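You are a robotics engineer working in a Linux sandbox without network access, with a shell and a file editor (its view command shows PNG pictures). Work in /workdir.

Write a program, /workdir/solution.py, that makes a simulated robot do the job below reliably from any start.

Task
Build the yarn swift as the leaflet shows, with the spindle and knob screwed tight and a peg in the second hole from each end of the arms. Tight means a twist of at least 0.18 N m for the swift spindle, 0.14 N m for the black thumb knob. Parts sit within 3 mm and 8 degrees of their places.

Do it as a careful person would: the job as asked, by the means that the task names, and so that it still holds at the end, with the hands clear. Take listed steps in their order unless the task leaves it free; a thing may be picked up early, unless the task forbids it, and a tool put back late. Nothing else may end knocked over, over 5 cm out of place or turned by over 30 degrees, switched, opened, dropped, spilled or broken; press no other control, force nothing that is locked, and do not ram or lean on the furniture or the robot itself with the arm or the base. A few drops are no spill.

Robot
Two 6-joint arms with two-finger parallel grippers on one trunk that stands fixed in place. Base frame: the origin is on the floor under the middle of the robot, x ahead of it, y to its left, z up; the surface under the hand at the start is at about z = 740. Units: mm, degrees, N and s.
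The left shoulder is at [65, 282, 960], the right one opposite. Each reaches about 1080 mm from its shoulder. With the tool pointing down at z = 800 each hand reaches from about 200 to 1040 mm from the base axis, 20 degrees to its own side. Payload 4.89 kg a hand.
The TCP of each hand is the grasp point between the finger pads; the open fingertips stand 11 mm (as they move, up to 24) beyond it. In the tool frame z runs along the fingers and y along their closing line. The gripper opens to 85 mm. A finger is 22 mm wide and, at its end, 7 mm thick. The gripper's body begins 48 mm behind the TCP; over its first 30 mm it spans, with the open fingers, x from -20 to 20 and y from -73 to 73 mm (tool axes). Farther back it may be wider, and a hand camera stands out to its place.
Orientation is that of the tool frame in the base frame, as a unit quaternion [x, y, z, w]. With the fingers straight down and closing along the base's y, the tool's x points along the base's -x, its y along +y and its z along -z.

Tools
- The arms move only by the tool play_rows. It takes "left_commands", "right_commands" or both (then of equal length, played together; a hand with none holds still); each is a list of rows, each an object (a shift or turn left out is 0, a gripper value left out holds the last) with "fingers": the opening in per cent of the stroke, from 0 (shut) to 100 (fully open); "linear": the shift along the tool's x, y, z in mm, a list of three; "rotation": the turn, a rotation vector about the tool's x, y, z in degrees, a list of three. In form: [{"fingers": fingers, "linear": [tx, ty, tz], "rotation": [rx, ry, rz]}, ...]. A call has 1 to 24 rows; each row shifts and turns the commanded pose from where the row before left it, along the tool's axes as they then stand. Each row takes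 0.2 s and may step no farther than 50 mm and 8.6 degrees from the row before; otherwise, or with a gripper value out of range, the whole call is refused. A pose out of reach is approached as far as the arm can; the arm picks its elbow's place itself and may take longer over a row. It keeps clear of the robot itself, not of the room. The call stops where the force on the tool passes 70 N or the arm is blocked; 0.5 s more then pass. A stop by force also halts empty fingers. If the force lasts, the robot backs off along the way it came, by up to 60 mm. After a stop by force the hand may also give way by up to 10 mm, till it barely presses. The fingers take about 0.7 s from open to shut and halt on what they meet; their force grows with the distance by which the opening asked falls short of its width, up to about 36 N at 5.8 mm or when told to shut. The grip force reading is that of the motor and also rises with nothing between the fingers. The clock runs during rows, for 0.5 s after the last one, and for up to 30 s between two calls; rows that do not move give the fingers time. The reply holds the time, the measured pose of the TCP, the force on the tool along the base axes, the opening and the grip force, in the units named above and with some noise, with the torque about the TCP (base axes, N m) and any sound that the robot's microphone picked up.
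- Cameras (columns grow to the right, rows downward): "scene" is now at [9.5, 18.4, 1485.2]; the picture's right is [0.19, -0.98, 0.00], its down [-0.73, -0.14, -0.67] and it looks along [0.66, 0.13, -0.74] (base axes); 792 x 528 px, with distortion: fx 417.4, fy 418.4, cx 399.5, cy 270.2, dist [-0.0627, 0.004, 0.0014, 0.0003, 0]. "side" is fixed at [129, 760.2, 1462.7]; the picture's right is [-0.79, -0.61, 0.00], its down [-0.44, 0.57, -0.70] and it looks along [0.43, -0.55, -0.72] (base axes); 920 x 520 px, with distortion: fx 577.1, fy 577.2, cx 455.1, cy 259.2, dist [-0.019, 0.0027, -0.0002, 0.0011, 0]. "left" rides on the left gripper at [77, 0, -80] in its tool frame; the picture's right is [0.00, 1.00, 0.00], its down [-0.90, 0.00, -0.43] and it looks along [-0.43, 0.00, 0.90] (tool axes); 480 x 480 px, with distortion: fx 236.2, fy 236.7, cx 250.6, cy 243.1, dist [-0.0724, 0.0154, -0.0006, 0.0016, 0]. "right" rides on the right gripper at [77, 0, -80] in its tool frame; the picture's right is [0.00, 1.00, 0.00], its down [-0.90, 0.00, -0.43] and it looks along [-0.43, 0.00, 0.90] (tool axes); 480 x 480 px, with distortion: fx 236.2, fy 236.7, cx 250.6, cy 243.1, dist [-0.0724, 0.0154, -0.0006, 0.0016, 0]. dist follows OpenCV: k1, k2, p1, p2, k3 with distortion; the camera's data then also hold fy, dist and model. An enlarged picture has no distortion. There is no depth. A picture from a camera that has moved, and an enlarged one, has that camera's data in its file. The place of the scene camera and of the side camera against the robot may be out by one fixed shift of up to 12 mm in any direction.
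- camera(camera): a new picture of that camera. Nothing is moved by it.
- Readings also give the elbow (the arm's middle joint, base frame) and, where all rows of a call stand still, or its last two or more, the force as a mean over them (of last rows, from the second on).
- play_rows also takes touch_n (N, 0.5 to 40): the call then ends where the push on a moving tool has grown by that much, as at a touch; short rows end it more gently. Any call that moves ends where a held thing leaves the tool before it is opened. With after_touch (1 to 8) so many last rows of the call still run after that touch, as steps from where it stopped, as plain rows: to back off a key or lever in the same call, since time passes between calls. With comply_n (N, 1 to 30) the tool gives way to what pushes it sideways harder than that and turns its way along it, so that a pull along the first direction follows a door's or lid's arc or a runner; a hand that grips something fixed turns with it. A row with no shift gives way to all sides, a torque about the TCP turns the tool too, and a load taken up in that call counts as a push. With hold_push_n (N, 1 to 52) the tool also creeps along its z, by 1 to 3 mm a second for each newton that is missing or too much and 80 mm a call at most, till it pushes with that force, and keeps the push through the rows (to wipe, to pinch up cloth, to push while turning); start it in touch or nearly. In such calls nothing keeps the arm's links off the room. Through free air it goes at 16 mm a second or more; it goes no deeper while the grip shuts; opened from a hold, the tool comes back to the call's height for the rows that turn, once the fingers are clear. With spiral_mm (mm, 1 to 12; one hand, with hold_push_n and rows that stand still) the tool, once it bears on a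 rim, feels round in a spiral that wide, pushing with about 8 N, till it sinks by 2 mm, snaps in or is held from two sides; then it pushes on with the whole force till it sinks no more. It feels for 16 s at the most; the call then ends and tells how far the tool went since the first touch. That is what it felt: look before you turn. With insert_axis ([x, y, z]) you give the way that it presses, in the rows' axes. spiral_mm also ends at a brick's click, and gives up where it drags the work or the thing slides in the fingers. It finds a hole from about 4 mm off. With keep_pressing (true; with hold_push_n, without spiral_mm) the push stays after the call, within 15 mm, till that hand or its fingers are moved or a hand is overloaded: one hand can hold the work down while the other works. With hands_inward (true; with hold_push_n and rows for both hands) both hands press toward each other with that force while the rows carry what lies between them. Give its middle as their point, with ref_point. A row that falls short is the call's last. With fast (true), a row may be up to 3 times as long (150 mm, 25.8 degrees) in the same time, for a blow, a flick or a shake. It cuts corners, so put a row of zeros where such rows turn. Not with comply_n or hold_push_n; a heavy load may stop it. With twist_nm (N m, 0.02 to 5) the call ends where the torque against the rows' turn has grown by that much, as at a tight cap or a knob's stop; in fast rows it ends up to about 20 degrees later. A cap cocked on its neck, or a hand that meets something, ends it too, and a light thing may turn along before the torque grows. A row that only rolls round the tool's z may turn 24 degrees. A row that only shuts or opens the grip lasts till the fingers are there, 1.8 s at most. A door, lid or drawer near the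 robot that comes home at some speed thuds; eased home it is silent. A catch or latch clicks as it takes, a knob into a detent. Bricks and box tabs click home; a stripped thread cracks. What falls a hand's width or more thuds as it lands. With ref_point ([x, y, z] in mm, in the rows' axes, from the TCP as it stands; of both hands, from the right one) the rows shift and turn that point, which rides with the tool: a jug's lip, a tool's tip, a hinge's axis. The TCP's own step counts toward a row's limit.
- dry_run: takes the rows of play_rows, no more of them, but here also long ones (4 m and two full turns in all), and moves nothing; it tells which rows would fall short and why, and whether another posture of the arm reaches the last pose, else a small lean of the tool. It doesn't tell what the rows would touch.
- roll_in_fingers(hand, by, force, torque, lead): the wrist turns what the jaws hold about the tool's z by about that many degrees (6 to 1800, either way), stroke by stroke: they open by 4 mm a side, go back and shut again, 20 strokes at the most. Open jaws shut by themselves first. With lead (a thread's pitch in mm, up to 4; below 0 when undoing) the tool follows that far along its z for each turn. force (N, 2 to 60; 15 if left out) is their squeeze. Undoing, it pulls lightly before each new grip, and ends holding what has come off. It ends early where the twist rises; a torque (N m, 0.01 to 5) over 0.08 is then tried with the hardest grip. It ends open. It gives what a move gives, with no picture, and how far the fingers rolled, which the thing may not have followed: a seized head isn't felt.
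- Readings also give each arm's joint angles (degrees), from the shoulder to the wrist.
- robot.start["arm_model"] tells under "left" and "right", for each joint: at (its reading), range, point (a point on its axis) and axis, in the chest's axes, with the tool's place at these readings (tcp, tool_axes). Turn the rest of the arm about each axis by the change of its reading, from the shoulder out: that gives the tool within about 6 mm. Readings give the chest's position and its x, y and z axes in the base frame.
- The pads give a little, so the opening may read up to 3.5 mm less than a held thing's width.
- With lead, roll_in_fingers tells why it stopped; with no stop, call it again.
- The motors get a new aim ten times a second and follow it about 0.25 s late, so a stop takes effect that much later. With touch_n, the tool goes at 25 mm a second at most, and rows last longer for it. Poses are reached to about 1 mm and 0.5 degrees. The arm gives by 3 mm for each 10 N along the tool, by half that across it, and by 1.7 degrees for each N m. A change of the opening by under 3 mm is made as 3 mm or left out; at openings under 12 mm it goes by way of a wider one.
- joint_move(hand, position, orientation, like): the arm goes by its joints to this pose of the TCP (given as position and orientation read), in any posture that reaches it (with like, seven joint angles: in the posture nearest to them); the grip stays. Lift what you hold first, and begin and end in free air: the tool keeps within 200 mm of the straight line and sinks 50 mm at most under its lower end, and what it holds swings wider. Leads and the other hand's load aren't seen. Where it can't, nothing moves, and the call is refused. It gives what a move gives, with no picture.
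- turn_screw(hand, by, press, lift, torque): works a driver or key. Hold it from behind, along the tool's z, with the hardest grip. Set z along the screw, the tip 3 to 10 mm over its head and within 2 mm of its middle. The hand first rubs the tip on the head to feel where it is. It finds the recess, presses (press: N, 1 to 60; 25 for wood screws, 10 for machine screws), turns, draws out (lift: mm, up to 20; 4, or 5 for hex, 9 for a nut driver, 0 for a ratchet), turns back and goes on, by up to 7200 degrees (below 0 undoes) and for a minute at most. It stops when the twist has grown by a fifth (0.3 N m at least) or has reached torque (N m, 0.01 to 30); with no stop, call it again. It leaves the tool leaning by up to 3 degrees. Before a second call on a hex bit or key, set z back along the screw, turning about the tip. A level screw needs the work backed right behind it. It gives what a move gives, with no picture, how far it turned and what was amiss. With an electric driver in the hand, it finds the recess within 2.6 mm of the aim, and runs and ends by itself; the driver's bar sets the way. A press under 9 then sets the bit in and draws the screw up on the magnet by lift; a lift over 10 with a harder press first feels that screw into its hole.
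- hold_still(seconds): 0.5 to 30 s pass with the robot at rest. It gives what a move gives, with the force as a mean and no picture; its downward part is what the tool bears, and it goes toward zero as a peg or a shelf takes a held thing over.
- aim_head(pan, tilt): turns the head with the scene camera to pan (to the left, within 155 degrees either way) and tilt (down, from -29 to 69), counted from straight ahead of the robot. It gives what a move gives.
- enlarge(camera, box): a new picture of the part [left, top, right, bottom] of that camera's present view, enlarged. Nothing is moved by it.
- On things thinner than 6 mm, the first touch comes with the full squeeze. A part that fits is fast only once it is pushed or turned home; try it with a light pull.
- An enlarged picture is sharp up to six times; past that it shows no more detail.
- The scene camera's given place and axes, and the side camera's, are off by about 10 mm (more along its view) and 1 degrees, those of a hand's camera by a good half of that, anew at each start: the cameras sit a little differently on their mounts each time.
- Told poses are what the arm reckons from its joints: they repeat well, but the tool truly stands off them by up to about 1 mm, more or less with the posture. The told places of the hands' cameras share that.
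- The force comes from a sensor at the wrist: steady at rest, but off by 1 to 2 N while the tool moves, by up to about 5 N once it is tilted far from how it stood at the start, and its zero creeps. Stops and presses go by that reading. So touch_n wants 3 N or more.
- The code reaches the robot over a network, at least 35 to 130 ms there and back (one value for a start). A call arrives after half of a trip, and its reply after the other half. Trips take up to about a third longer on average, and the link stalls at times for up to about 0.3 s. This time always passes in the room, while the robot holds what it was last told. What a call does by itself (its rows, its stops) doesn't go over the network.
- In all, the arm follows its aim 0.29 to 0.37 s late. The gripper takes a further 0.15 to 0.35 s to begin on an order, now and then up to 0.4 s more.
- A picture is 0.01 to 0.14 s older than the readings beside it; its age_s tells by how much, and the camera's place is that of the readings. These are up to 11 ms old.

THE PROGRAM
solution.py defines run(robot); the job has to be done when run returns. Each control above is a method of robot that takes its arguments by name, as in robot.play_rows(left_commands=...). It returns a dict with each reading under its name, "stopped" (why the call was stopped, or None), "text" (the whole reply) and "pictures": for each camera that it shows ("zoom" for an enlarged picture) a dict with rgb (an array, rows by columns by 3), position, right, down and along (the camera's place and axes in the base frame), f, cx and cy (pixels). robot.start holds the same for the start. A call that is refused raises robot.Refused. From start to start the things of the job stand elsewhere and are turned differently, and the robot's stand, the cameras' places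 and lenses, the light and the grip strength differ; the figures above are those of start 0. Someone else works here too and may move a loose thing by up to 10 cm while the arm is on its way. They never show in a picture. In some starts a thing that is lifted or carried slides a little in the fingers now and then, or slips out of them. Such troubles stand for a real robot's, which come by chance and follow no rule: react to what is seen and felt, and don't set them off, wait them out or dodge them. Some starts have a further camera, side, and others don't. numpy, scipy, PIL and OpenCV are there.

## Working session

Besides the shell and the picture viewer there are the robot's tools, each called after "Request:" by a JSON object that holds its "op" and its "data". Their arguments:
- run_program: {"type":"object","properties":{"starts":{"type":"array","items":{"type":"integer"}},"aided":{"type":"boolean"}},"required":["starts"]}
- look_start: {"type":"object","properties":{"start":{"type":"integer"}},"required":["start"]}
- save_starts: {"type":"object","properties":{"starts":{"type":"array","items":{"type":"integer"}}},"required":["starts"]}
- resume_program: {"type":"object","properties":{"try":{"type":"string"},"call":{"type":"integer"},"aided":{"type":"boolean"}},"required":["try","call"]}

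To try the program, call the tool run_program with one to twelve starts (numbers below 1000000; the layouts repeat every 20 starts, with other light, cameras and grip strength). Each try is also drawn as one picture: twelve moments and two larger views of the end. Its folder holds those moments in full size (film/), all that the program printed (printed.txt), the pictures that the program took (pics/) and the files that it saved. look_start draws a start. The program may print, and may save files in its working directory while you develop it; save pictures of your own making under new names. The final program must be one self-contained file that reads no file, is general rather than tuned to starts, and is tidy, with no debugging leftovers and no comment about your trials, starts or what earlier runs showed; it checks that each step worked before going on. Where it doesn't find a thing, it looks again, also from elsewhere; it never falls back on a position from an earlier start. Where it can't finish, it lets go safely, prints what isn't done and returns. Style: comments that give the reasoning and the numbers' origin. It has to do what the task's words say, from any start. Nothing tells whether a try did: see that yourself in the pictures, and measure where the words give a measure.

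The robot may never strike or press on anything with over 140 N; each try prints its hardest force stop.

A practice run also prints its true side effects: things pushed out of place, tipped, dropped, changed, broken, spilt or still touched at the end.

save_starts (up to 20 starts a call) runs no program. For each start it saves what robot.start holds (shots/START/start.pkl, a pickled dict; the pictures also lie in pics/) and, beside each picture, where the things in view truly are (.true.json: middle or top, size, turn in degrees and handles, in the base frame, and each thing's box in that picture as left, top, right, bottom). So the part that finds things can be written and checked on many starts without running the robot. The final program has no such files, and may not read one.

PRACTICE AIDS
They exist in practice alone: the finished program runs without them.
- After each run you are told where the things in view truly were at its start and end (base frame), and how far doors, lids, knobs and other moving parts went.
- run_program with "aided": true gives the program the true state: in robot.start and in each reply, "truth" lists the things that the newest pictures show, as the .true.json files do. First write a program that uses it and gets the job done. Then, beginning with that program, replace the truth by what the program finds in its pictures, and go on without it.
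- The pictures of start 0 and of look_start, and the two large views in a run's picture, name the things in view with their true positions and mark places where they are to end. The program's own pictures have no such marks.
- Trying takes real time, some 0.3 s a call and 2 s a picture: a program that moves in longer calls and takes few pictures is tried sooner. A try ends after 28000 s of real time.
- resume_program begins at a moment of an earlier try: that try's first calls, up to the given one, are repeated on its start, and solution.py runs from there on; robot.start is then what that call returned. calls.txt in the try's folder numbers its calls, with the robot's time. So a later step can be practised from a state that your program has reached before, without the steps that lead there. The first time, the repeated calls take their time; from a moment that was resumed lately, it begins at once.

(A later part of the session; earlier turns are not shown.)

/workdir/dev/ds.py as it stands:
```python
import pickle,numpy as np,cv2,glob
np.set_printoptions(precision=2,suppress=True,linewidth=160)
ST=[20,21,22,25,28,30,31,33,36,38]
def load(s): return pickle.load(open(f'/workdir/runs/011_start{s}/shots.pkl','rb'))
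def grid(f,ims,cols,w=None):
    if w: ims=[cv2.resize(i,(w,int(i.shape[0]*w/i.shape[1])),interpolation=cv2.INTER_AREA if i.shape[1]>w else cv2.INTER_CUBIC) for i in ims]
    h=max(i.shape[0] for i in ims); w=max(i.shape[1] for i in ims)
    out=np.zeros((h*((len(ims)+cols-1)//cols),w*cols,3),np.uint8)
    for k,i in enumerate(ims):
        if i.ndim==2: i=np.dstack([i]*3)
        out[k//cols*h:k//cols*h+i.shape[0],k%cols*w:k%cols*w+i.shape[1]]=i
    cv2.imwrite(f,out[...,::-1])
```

Request:
{"op": "resume_program", "data": {"try": "010_start4", "call": 135, "aided": true}}

```text
start 4: the program ran to its end; ended at 492 s after 212 calls; force stops 0; side effects: none; picture: runs/012_start4/film.png
truly, at the start (base frame, mm): notched swift foot middle [577.0, 71.0, 752.0], turned -180.0 degrees; swift cross foot middle [508.0, 221.0, 758.0], turned -15.0 degrees; wooden spacer middle [471.0, -400.0, 757.0], turned 170.0 degrees; nylon bearing ring middle [390.0, -301.0, 750.0], turned 23.0 degrees; brass washer middle [517.0, -267.0, 750.0], turned 63.0 degrees; pale swift arm middle [549.0, 375.0, 755.0], turned -15.0 degrees; dark swift arm middle [529.0, 298.0, 755.0], turned -15.0 degrees; yarn peg middle [651.0, -277.0, 800.0], turned -99.0 degrees; yarn peg middle [639.0, -351.0, 800.0], turned -99.0 degrees; yarn peg middle [626.0, -425.0, 800.0], turned -99.0 degrees; yarn peg middle [547.0, -412.0, 800.0], turned -99.0 degrees; swift spindle middle [572.0, -264.0, 801.0], turned -99.0 degrees; black thumb knob middle [389.0, -401.0, 756.0], turned -137.0 degrees; parts board middle [525.0, -332.0, 754.0], turned -99.0 degrees; leaflet middle [865.0, 72.0, 873.0], turned -83.0 degrees; parts board middle [529.0, 298.0, 743.0], turned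 -105.0 degrees
truly, at the end (base frame, mm): notched swift foot middle [539.0, -19.0, 752.0], turned -165.0 degrees; swift cross foot middle [539.0, -19.0, 752.0], turned -75.0 degrees; wooden spacer middle [539.0, -19.0, 791.0], turned 128.0 degrees; brass washer middle [538.0, -19.0, 834.0], turned 39.0 degrees; pale swift arm middle [539.0, -19.0, 820.0], turned 30.0 degrees; dark swift arm middle [539.0, -19.0, 820.0], turned -60.0 degrees; yarn peg middle [711.0, 107.0, 832.0], turned 125.0 degrees; yarn peg middle [610.0, -130.0, 866.0], turned 26.0 degrees; yarn peg middle [626.0, -425.0, 800.0], turned -99.0 degrees; yarn peg middle [547.0, -412.0, 800.0], turned -99.0 degrees; swift spindle middle [539.0, -19.0, 796.0], turned -148.0 degrees; black thumb knob middle [539.0, -19.0, 849.0], turned 89.0 degrees; parts board middle [529.0, 298.0, 743.0], turned -105.0 degrees; parts board middle [525.0, -332.0, 754.0], turned -99.0 degrees; leaflet middle [865.0, 72.0, 873.0], turned -83.0 degrees
ck thumb knob [542.0, -19.0, 849.0] 89.0 0 [839.0, 859.0]
   TRUE pale swift arm [542.0, -20.0, 820.0] 12.0 0 [811.0, 829.0]
   TRUE notched swift foot [542.0, -19.0, 752.0] -166.0 0 [740.0, 764.0]
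   TRUE black thumb knob [542.0, -19.0, 849.0] 89.0 0 [839.0, 859.0]
   TRUE pale swift arm [542.0, -20.0, 820.0] 12.0 0 [811.0, 829.0]
   TRUE notched swift foot [542.0, -19.0, 752.0] -166.0 0 [740.0, 764.0]
real 688.1892263889313
peg t 443.5 p [ 650.7 -277.1  815.3] yaw -0.46 zax [-0.   -0.46] F [0.0, 0.6, -0.3] T [-0.13, 0.01, 0.01] w 15.5 g 36.8 
lift t 445.6 p [ 651.5 -276.9  844.7] yaw 0.11 zax [-0.11  0.11] F [0.2, 0.7, -1.0] T [-0.12, 0.05, 0.01] w 15.5 g 36.5 
   TRUE pale swift arm [542.0, -20.0, 820.0] 11.0 0 [811.0, 829.0]
peg down t 457.0 p [668.3   4.2 878.7] yaw 0.11 zax [-0.11 -0.46] F [0.5, 0.5, -0.1] T [-0.09, 0.05, 0.01] w 15.5 g 36.7 
push yaw 0.1 z 876.5 Fz -0.2 T [-0.13, -0.01, 0.01] 
push yaw 0.1 z 875.5 Fz 0.4 T [-0.17, 0.04, 0.01] 
push yaw 0.1 z 874.1 Fz 1.6 T [-0.09, 0.05, 0.03] 
push yaw 0.1 z 873.3 Fz 2.9 T [-0.08, 0.05, 0.02] 
   TRUE pale swift arm [541.0, -19.0, 820.0] 11.0 0 [811.0, 829.0]
   TRUE dark swift arm [541.0, -19.0, 820.0] -80.0 0 [811.0, 829.0]
   TRUE yarn peg [667.0, 4.0, 866.0] -102.0 0 [813.0, 919.0]
   TRUE yarn peg [639.0, -351.0, 800.0] -99.0 0 [747.0, 853.0]
   TRUE yarn peg [626.0, -425.0, 800.0] -99.0 0 [747.0, 853.0]
   TRUE yarn peg [547.0, -412.0, 800.0] -99.0 0 [747.0, 853.0]
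peg t 471.3 p [ 638.8 -351.5  815.7] yaw -0.34 zax [0.   0.11] F [-0.2, 0.2, 0.1] T [-0.05, -0.03, 0.02] w 15.5 g 36.3 
lift t 473.2 p [ 638.9 -351.3  845. ] yaw 0.23 zax [-0.    0.11] F [0.3, 0.5, -1.0] T [-0.09, 0.05, 0.0] w 15.5 g 36.7 
   TRUE dark swift arm [541.0, -19.0, 820.0] -80.0 0 [811.0, 829.0]
peg down t 484.2 p [ 563.9 -145.6  877.9] yaw -0.34 zax [0.   0.23] F [0.3, 0.5, -1.0] T [-0.12, 0.03, 0.02] w 15.5 g 36.7 
push yaw -0.3 z 876.6 Fz -0.9 T [-0.1, 0.04, 0.01] 
push yaw -0.3 z 875.1 Fz 0.6 T [-0.1, 0.07, 0.03] 
push yaw -0.3 z 874.2 Fz 2.0 T [-0.13, 0.05, 0.02] 
push yaw -0.3 z 873.8 Fz 3.2 T [-0.13, 0.03, 0.03] 
   TRUE pale swift arm [539.0, -19.0, 820.0] 27.0 0 [811.0, 829.0]
   TRUE dark swift arm [539.0, -19.0, 821.0] -64.0 2 [805.0, 836.0]
   TRUE yarn peg [684.0, 67.0, 876.0] 100.0 39 [827.0, 925.0]
   TRUE yarn peg [590.0, -131.0, 874.0] -10.0 8 [820.0, 928.0]
   TRUE yarn peg [626.0, -425.0, 800.0] -99.0 0 [747.0, 853.0]
   TRUE yarn peg [547.0, -412.0, 800.0] -99.0 0 [747.0, 853.0]
real 888.4657776355743
```

```bash
cd /workdir; cut -c1-200 runs/012_start4/printed.txt | head -120; ls runs/012_start4/pics | tr '\n' ' '
```

```text
   TRUE notched swift foot [540.0, -19.0, 752.0] -136.0 0 [740.0, 764.0]
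   TRUE wooden spacer [541.0, -19.0, 869.0] 170.0 0 [858.0, 880.0]
down t 225.7 p [539.5 -19.  814. ] yaw -0.00 zax [0.11 0.  ] F [0.0, 0.1, 3.7] T [-0.02, -0.01, 0.02] w 34.0 g 37.3 
want z 814.0313917444994
   TRUE wooden spacer [540.0, -19.0, 791.0] 170.0 0 [780.0, 802.0]
   TRUE wooden spacer [540.0, -19.0, 791.0] 170.0 0 [780.0, 802.0]
   TRUE nylon bearing ring [390.0, -301.0, 750.0] 23.0 0 [746.0, 755.0]
grip ring t 237.4 p [ 390.5 -300.9  769.2] yaw -0.00 zax [ 0.   -0.11] F [0.1, 0.6, -0.3] T [-0.08, 0.02, 0.02] w 42.0 g 36.8 
   TRUE notched swift foot [540.0, -19.0, 752.0] -136.0 0 [740.0, 764.0]
   TRUE nylon bearing ring [541.0, -19.0, 863.0] 23.0 0 [858.0, 867.0]
down t 248.8 p [539.1 -19.6 825.3] yaw 0.00 zax [ 0.11 -0.11] F [-1.0, -0.5, 5.4] T [-0.03, 0.05, 0.02] w 42.0 g 37.3 
want z 825.5963734075052
   TRUE nylon bearing ring [539.0, -20.0, 806.0] 23.0 0 [802.0, 811.0]
   TRUE nylon bearing ring [539.0, -20.0, 806.0] 23.0 0 [802.0, 811.0]
   TRUE pale swift arm [549.0, 375.0, 755.0] -15.0 0 [746.0, 764.0]
at t 259.5 p [584.  365.7 772. ] yaw -15.29 zax [ 0.45 -0.06] F [0.5, -0.1, 0.5] T [0.01, 0.08, 0.02] w 46.4 g 0.1 
grip t 261.6 p [584.2 365.7 771.7] yaw -15.29 zax [ 0.57 -0.08] F [0.2, -0.6, 0.6] T [-0.05, -0.23, 0.02] w 34.0 g 36.7 
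lift t 262.9 p [584.  365.1 812.1] yaw -14.82 zax [-0.3   0.39] F [-0.3, -0.3, -0.8] T [0.03, -0.09, 0.0] w 34.0 g 37.2 
   TRUE notched swift foot [540.0, -19.0, 752.0] -136.0 0 [740.0, 764.0]
   TRUE pale swift arm [541.0, -19.0, 864.0] 44.0 3 [844.0, 883.0]
down t 272.8 p [565.2   6.  839.8] yaw 44.16 zax [-0.3  -0.49] F [-0.3, 0.1, 0.1] T [-0.04, -0.05, 0.01] w 34.0 g 36.7 STOP
      ['stopped in row 15 (left hand): the force on the tool changed by as much as was asked']
want z 837.0313917444994
   TRUE pale swift arm [539.0, -20.0, 820.0] 44.0 2 [805.0, 836.0]
   TRUE pale swift arm [539.0, -19.0, 820.0] 44.0 0 [811.0, 829.0]
   TRUE dark swift arm [529.0, 298.0, 755.0] -15.0 0 [746.0, 764.0]
at t 281.4 p [564.8 288.4 772.4] yaw -15.06 zax [-0.05 -0.34] F [-0.6, 0.1, 1.0] T [-0.03, -0.09, 0.01] w 46.4 g 0.0 
grip t 283.5 p [564.6 288.4 772.3] yaw -15.06 zax [ 0.07 -0.36] F [-0.3, 0.0, -0.2] T [-0.11, -0.21, -0.03] w 34.0 g 36.0 
lift t 284.8 p [563.1 289.5 811.3] yaw -15.17 zax [0.14 0.21] F [-0.1, 0.1, -1.6] T [-0.04, -0.07, 0.0] w 34.0 g 35.9 
   TRUE notched swift foot [540.0, -19.0, 752.0] -136.0 0 [740.0, 764.0]
   TRUE dark swift arm [540.0, -18.0, 867.0] -46.0 0 [857.0, 876.0]
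down t 295.9 p [565.2 -45.7 837. ] yaw -46.16 zax [-0.26 -0.02] F [-0.2, 0.3, 1.5] T [-0.09, -0.09, 0.03] w 34.0 g 36.6 
want z 837.0313917444994
   TRUE dark swift arm [539.0, -19.0, 820.0] -46.0 0 [810.0, 830.0]
   TRUE dark swift arm [539.0, -19.0, 820.0] -46.0 0 [811.0, 829.0]
   TRUE pale swift arm [539.0, -19.0, 820.0] 44.0 0 [811.0, 829.0]
   TRUE brass washer [517.0, -267.0, 750.0] 63.0 0 [746.0, 755.0]
grip washer t 309.0 p [ 516.5 -267.3  770.6] yaw 0.00 zax [ 0.11 -0.34] F [0.0, 0.5, -0.1] T [-0.09, 0.05, 0.0] w 23.9 g 37.3 
   TRUE notched swift foot [540.0, -19.0, 752.0] -136.0 0 [740.0, 764.0]
   TRUE brass washer [541.0, -19.0, 860.0] 60.0 1 [855.0, 865.0]
down t 318.6 p [539.5 -19.  856.3] yaw -0.23 zax [0.11 0.11] F [0.5, 0.5, 0.5] T [-0.08, 0.05, 0.02] w 23.5 g 37.0 STOP
      ['stopped in row 9 (right hand): the force on the tool changed by as much as was asked']
want z 854.2841666605573
   TRUE brass washer [540.0, -19.0, 833.0] 60.0 0 [829.0, 838.0]
   TRUE brass washer [540.0, -19.0, 833.0] 60.0 0 [829.0, 838.0]
   TRUE black thumb knob [389.0, -401.0, 756.0] -137.0 0 [746.0, 766.0]
grip knob t 330.0 p [ 389.  -400.4  774.1] yaw -0.00 zax [0.11 0.34] F [0.3, 1.0, 0.3] T [-0.16, 0.05, 0.02] w 30.0 g 36.9 
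   TRUE notched swift foot [540.0, -19.0, 752.0] -136.0 0 [740.0, 764.0]
   TRUE black thumb knob [538.0, -19.0, 868.0] -7.0 0 [858.0, 878.0]
down t 340.3 p [541.5 -19.9 877.6] yaw 130.10 zax [-0.06  0.15] F [-0.3, 0.6, -0.7] T [-0.1, 0.09, 0.02] w 30.0 g 36.9 STOP
      ['stopped in row 5 (right hand): the force on the tool changed by as much as was asked']
want z 866.3868895315821
   TRUE black thumb knob [541.0, -19.0, 859.0] -7.0 0 [849.0, 869.0]
real 290.4164671897888
stroke 0 yaw -110.4 z 877.4 Fz 1.9 T [-0.09, 0.08, 0.02] 
   TRUE black thumb knob [541.0, -19.0, 859.0] 113.0 1 [849.0, 869.0]
   TRUE pale swift arm [541.0, -18.0, 820.0] 44.0 0 [811.0, 829.0]
stroke 1 yaw -110.2 z 876.3 Fz 2.0 T [-0.1, 0.01, 0.04] 
stroke 2 yaw -110.0 z 874.6 Fz -0.5 T [-0.15, -0.27, 0.04] 
stroke 3 yaw -110.1 z 873.7 Fz 2.6 T [-0.13, -0.01, 0.04] 
   TRUE black thumb knob [542.0, -19.0, 854.0] 121.0 0 [844.0, 864.0]
   TRUE pale swift arm [542.0, -20.0, 820.0] 44.0 0 [811.0, 829.0]
stroke 4 yaw -110.2 z 872.2 Fz 0.3 T [-0.12, -0.32, 0.03] 
stroke 5 yaw -110.0 z 871.0 Fz 1.6 T [-0.15, -0.22, 0.05] 
stroke 6 yaw -110.0 z 870.1 Fz 1.7 T [-0.1, 0.0, 0.04] 
   TRUE black thumb knob [542.0, -19.0, 852.0] 121.0 0 [842.0, 862.0]
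   TRUE pale swift arm [542.0, -20.0, 820.0] 44.0 0 [811.0, 829.0]
stroke 7 yaw -110.4 z 869.0 Fz 1.9 T [-0.09, -0.1, 0.04] 
stroke 8 yaw -110.0 z 867.4 Fz -0.4 T [-0.09, -0.08, 0.05] 
stroke 9 yaw -95.5 z 866.6 Fz 0.2 T [-0.11, 0.06, -0.15] ['stopped in row 12 (right hand): the torque grew by the amoun']
   TRUE black thumb knob [542.0, -19.0, 849.0] 135.0 0 [839.0, 859.0]
   TRUE pale swift arm [542.0, -20.0, 820.0] 44.0 0 [811.0, 829.0]
rest yaw -95.1 z 866.6 Fz -0.2 T [-0.14, 0.06, -0.1] 
turn yaw -98.3 z 866.6 Fz -0.2 T [-0.06, -0.01, 0.18] 
turn yaw -102.5 z 866.5 Fz -0.1 T [-0.13, 0.02, 0.2] 
turn yaw -106.4 z 866.5 Fz -0.3 T [-0.15, 0.08, 0.21] 
turn yaw -110.2 z 866.5 Fz -0.7 T [-0.08, 0.03, 0.25] 
   TRUE black thumb knob [542.0, -19.0, 849.0] 121.0 0 [839.0, 859.0]
   TRUE pale swift arm [542.0, -20.0, 820.0] 43.0 0 [811.0, 829.0]
   TRUE notched swift foot [542.0, -19.0, 752.0] -136.0 0 [740.0, 764.0]
turn yaw -114.4 z 866.5 Fz -0.3 T [-0.03, 0.0, 0.25] 
turn yaw -118.4 z 866.5 Fz -0.6 T [-0.13, 0.02, 0.2] 
turn yaw -122.3 z 866.5 Fz -0.5 T [-0.13, 0.04, 0.21] 
turn yaw -126.2 z 866.5 Fz -0.8 T [-0.13, 0.08, 0.25] 
   TRUE black thumb knob [542.0, -19.0, 849.0] 105.0 0 [839.0, 859.0]
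   TRUE pale swift arm [542.0, -20.0, 820.0] 27.0 0 [811.0, 829.0]
   TRUE notched swift foot [542.0, -19.0, 752.0] -150.0 0 [740.0, 764.0]
turn yaw -130.2 z 866.5 Fz -0.9 T [-0.07, 0.02, 0.25] 
turn yaw -134.2 z 866.5 Fz -1.0 T [-0.13, -0.06, 0.23] 
turn yaw -138.5 z 866.5 Fz -0.9 T [-0.1, -0.01, 0.25] 
turn yaw -142.3 z 866.5 Fz -0.3 T [-0.07, -0.02, 0.18] 
   TRUE black thumb knob [542.0, -19.0, 849.0] 89.0 0 [839.0, 859.0]
   TRUE pale swift arm [542.0, -20.0, 820.0] 12.0 0 [811.0, 829.0]
   TRUE notched swift foot [542.0, -19.0, 752.0] -166.0 0 [740.0, 764.0]
   TRUE black thumb knob [542.0, -19.0, 849.0] 89.0 0 [839.0, 859.0]
   TRUE pale swift arm [542.0, -20.0, 820.0] 12.0 0 [811.0, 829.0]
   TRUE notched swift foot [542.0, -19.0, 752.0] -166.0 0 [740.0, 764.0]
real 688.1892263889313
peg t 443.5 p [ 650.7 -277.1  815.3] yaw -0.46 zax [-0.   -0.46] F [0.0, 0.6, -0.3] T [-0.13, 0.01, 0.01] w 15.5 g 36.8 
lift t 445.6 p [ 651.5 -276.9  844.7] yaw 0.11 zax [-0.11  0.11] F [0.2, 0.7, -1.0] T [-0.12, 0.05, 0.01] w 15.5 g 36.5 
   TRUE pale swift arm [542.0, -20.0, 820.0] 11.0 0 [811.0, 829.0]
peg down t 457.0 p [668.3   4.2 878.7] yaw 0.11 zax [-0.11 -0.46] F [0.5, 0.5, -0.1] T [-0.09, 0.05, 0.01] w 15.5 g 36.7 
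push yaw 0.1 z 876.5 Fz -0.2 T [-0.13, -0.01, 0.01] 
push yaw 0.1 z 875.5 Fz 0.4 T [-0.17, 0.04, 0.01] 
push yaw 0.1 z 874.1 Fz 1.6 T [-0.09, 0.05, 0.03] 
push yaw 0.1 z 873.3 Fz 2.9 T [-0.08, 0.05, 0.02] 
   TRUE pale swift arm [541.0, -19.0, 820.0] 11.0 0 [811.0, 829.0]
   TRUE dark swift arm [541.0, -19.0, 820.0] -80.0 0 [811.0, 829.0]
   TRUE yarn peg [667.0, 4.0, 866.0] -102.0 0 [813.0, 919.0]
   TRUE yarn peg [639.0, -351.0, 800.0] -99.0 0 [747.0, 853.0]
   TRUE yarn peg [626.0, -425.0, 800.0] -99.0 0 [747.0, 853.0]
   TRUE yarn peg [547.0, -412.0, 800.0] -99.0 0 [747.0, 853.0]
peg t 471.3 p [ 638.8 -351.5  815.7] yaw -0.34 zax [0.   0.11] F [-0.2, 0.2, 0.1] T [-0.05, -0.03, 0.02] w 15.5 g 36.3 
lift t 473.2 p [ 638.9 -351.3  845. ] yaw 0.23 zax [-0.    0.11] F [0.3, 0.5, -1.0] T [-0.09, 0.05, 0.0] w 15.5 g 36.7 
   TRUE dark swift arm [541.0, -19.0, 820.0] -80.0 0 [811.0, 829.0]
peg down t 484.2 p [ 563.9 -145.6  877.9] yaw -0.34 zax [0.   0.23] F [0.3, 0.5, -1.0] T [-0.12, 0.03, 0.02] w 15.5 g 36.7 
push yaw -0.3 z 876.6 Fz -0.9 T [-0.1, 0.04, 0.01] 
push yaw -0.3 z 875.1 Fz 0.6 T [-0.1, 0.07, 0.03] 
push yaw -0.3 z 874.2 Fz 2.0 T [-0.13, 0.05, 0.02] 
push yaw -0.3 z 873.8 Fz 3.2 T [-0.13, 0.03, 0.03] 
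167_scene.json 167_scene.png 169_scene.json 169_scene.png 172_scene.json 172_scene.png 173_zoom.json 173_zoom.png 177_scene.json 177_scene.png 180_scene.json 180_scene.png 181_scene.json 181_scene.png 189_scene.json 189_scene.png 192_scene.json 192_scene.png 193_zoom.json 193_zoom.png 196_scene.json 196_scene.png 199_scene.json 199_scene.png 200_zoom.json 200_zoom.png 202_scene.json 202_scene.png 209_scene.json 209_scene.png 213_scene.json 213_scene.png 214_left.json 214_left.png 217_scene.json 217_scene.png 220_scene.json 220_scene.png 221_left.json 221_left.png 222_scene.json 222_scene.png 229_scene.json 229_scene.png 233_scene.json 233_scene.png 234_left.json 234_left.png 237_scene.json 237_scene.png 240_scene.json 240_scene.png 241_left.json 241_left.png 242_scene.json 242_scene.png 244_scene.json 244_scene.png 252_scene.json 252_scene.png 255_scene.json 255_scene.png 256_zoom.json 256_zoom.png 259_scene.json 259_scene.png 262_scene.json 262_scene.png 263_zoom.json 263_zoom.png 264_scene.json 264_scene.png 272_scene.json 272_scene.png 275_scene.json 275_scene.png 276_zoom.json 276_zoom.png 279_scene.json 279_scene.png 280_zoom.json 280_zoom.png 282_scene.json 282_scene.png 283_scene.json 283_scene.png 291_scene.json 291_scene.png 292_scene.json 292_scene.png 300_scene.json 300_scene.png 301_scene.json 301_scene.png 309_scene.json 309_scene.png 310_scene.json 310_scene.png 316_scene.json 316_scene.png 317_scene.json 317_scene.png 318_scene.json 318_scene.png 323_scene.json 323_scene.png 324_scene.json 324_scene.png 325_scene.json 325_scene.png 330_scene.json 330_scene.png 331_scene.json 331_scene.png 332_scene.json 332_scene.png 333_scene.json 333_scene.png 334_scene.json 334_scene.png 335_scene.json 335_scene.png 339_zoom.json 339_zoom.png 340_scene.json 340_scene.png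 347_right.json 347_right.png 348_scene.json 348_scene.png 351_zoom.json 351_zoom.png 360_scene.json 360_scene.png 361_zoom.json 361_zoom.png 368_right.json 368_right.png 369_scene.json 369_scene.png 372_zoom.json 372_zoom.png 381_scene.json 381_scene.png 382_zoom.json 382_zoom.png 
```

View /workdir/runs/012_start4/film.png

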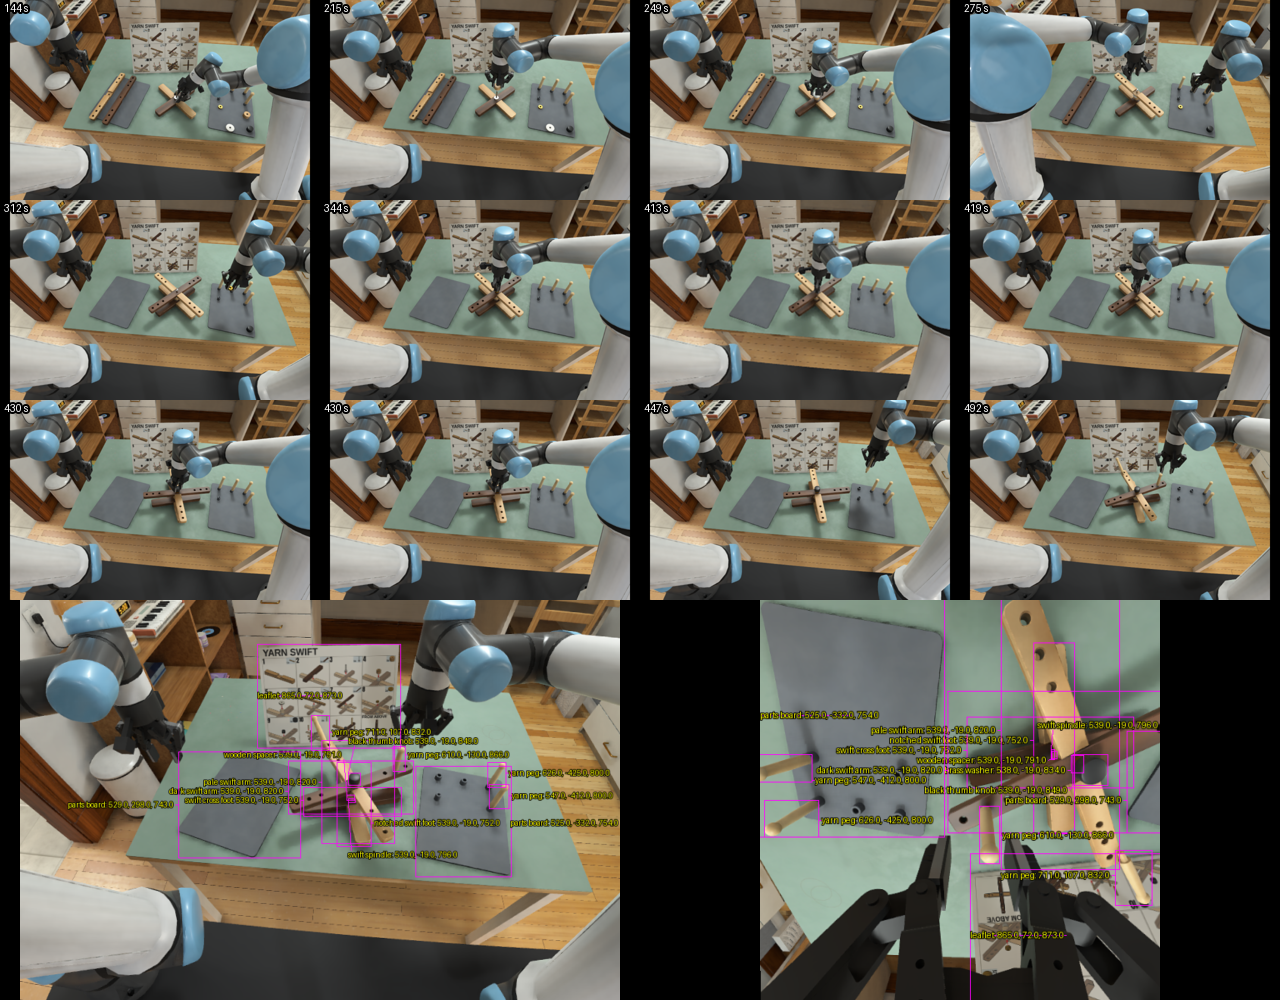

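```bash
cd /workdir
cd dev; python3 -c "
from ds import *
from collections import Counter
for s in ST:
    D=load(s); c=Counter(t['name'] for t in D[-1]['T']); 
    T0={(t['name'],tuple(t['centre'])) for t in D[-1]['T']}
    new={(t['name'],tuple(t['centre']),d['tag']) for d in D[:-1] for t in (d['truth'] or []) if (t['name'],tuple(t['centre'])) not in T0}
    print(s,len(D[-1]['T']),sorted(new)[:4])
ims=[]
for s in ST[:8]:
    D=load(s); ims+=[d['pic']['rgb'] for d in D if d['tag'] in('spacer','ring','washer','knob')]
grid('/tmp/a.png',ims,8,200)
"
```

```text
20 16 []
21 16 []
22 16 []
25 16 []
28 16 []
30 15 [('leaflet', (1068.0, 130.0, 873.0), 'cal'), ('leaflet', (1068.0, 130.0, 873.0), 'cross'), ('leaflet', (1068.0, 130.0, 873.0), 'dark'), ('leaflet', (1068.0, 130.0, 873.0), 'notched')]
31 15 [('leaflet', (1052.0, 289.0, 873.0), 'cal'), ('leaflet', (1052.0, 289.0, 873.0), 'cross'), ('leaflet', (1052.0, 289.0, 873.0), 'dark'), ('leaflet', (1052.0, 289.0, 873.0), 'notched')]
33 16 []
36 16 []
38 15 [('leaflet', (973.0, 214.0, 873.0), 'cal'), ('leaflet', (973.0, 214.0, 873.0), 'cross'), ('leaflet', (973.0, 214.0, 873.0), 'dark'), ('leaflet', (973.0, 214.0, 873.0), 'notched')]
```

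View /tmp/a.png

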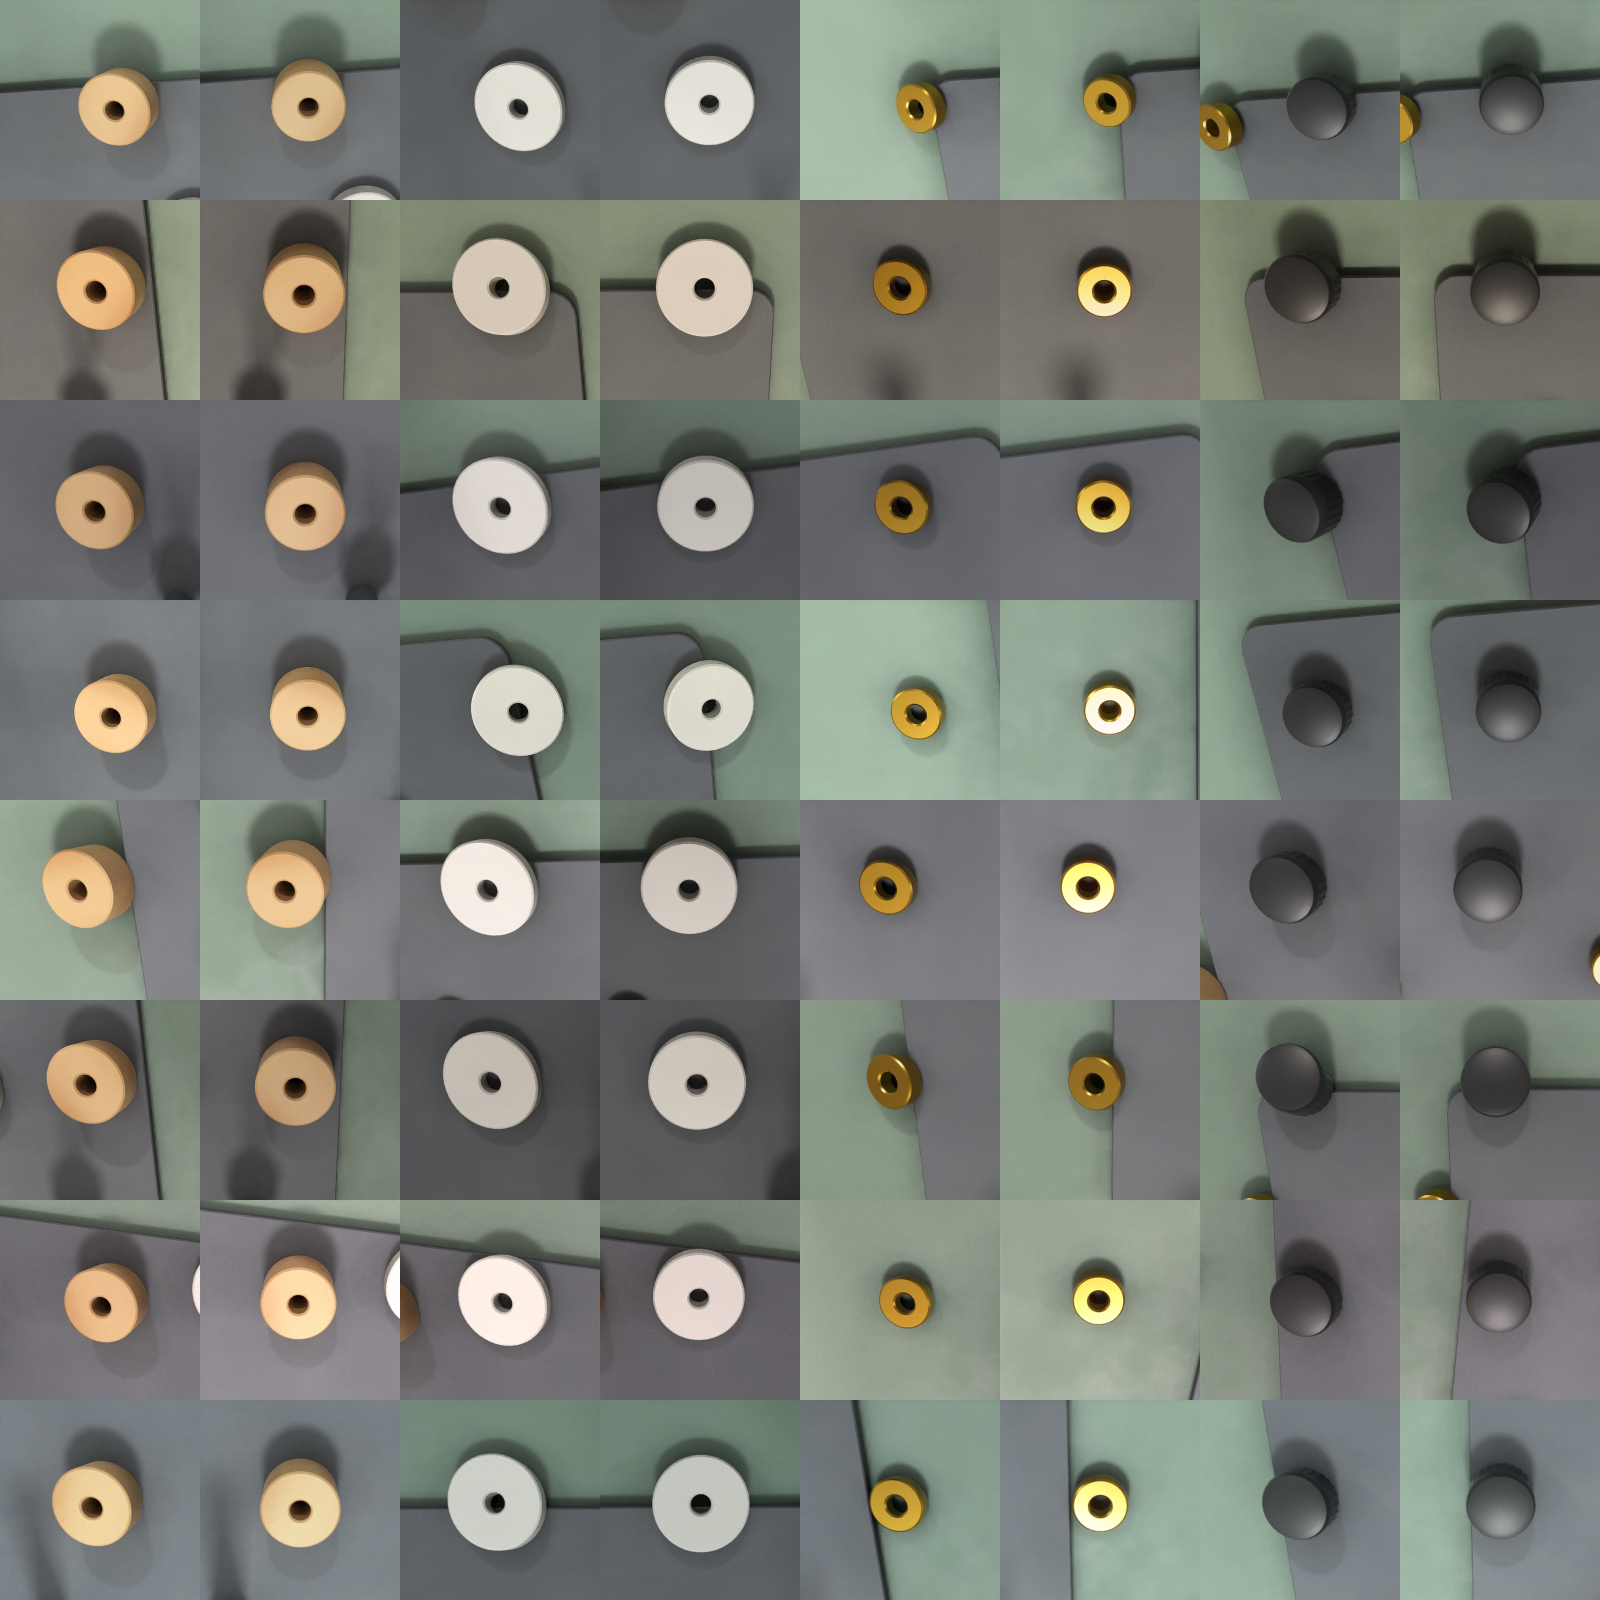

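```bash
cd /workdir/dev; python3 -c "
from ds import *
ims=[]
for s in (20,21,28,30):
    D=load(s); ims+=[d['pic']['rgb'][:330] for d in D if d['tag'] in('notched','cross','pale','dark')]
grid('/tmp/a.png',ims,4,400)
ims=[]
for s in (20,21,30,33):
    D=load(s); ims+=[d['pic']['rgb'] for d in D if d['tag'] in('cal',)][6:]+[d['pic']['rgb'] for d in D if d['tag'] in('spindle','peg')]
grid('/tmp/b.png',ims,10,160)
ims=[]
for s in ST[:8]:
    D=load(s); ims+=[d['pic']['rgb'][:330] for d in D if d['tag'] in('board',)]
grid('/tmp/c.png',ims,4,400)
"
```

```text
(no output)
```

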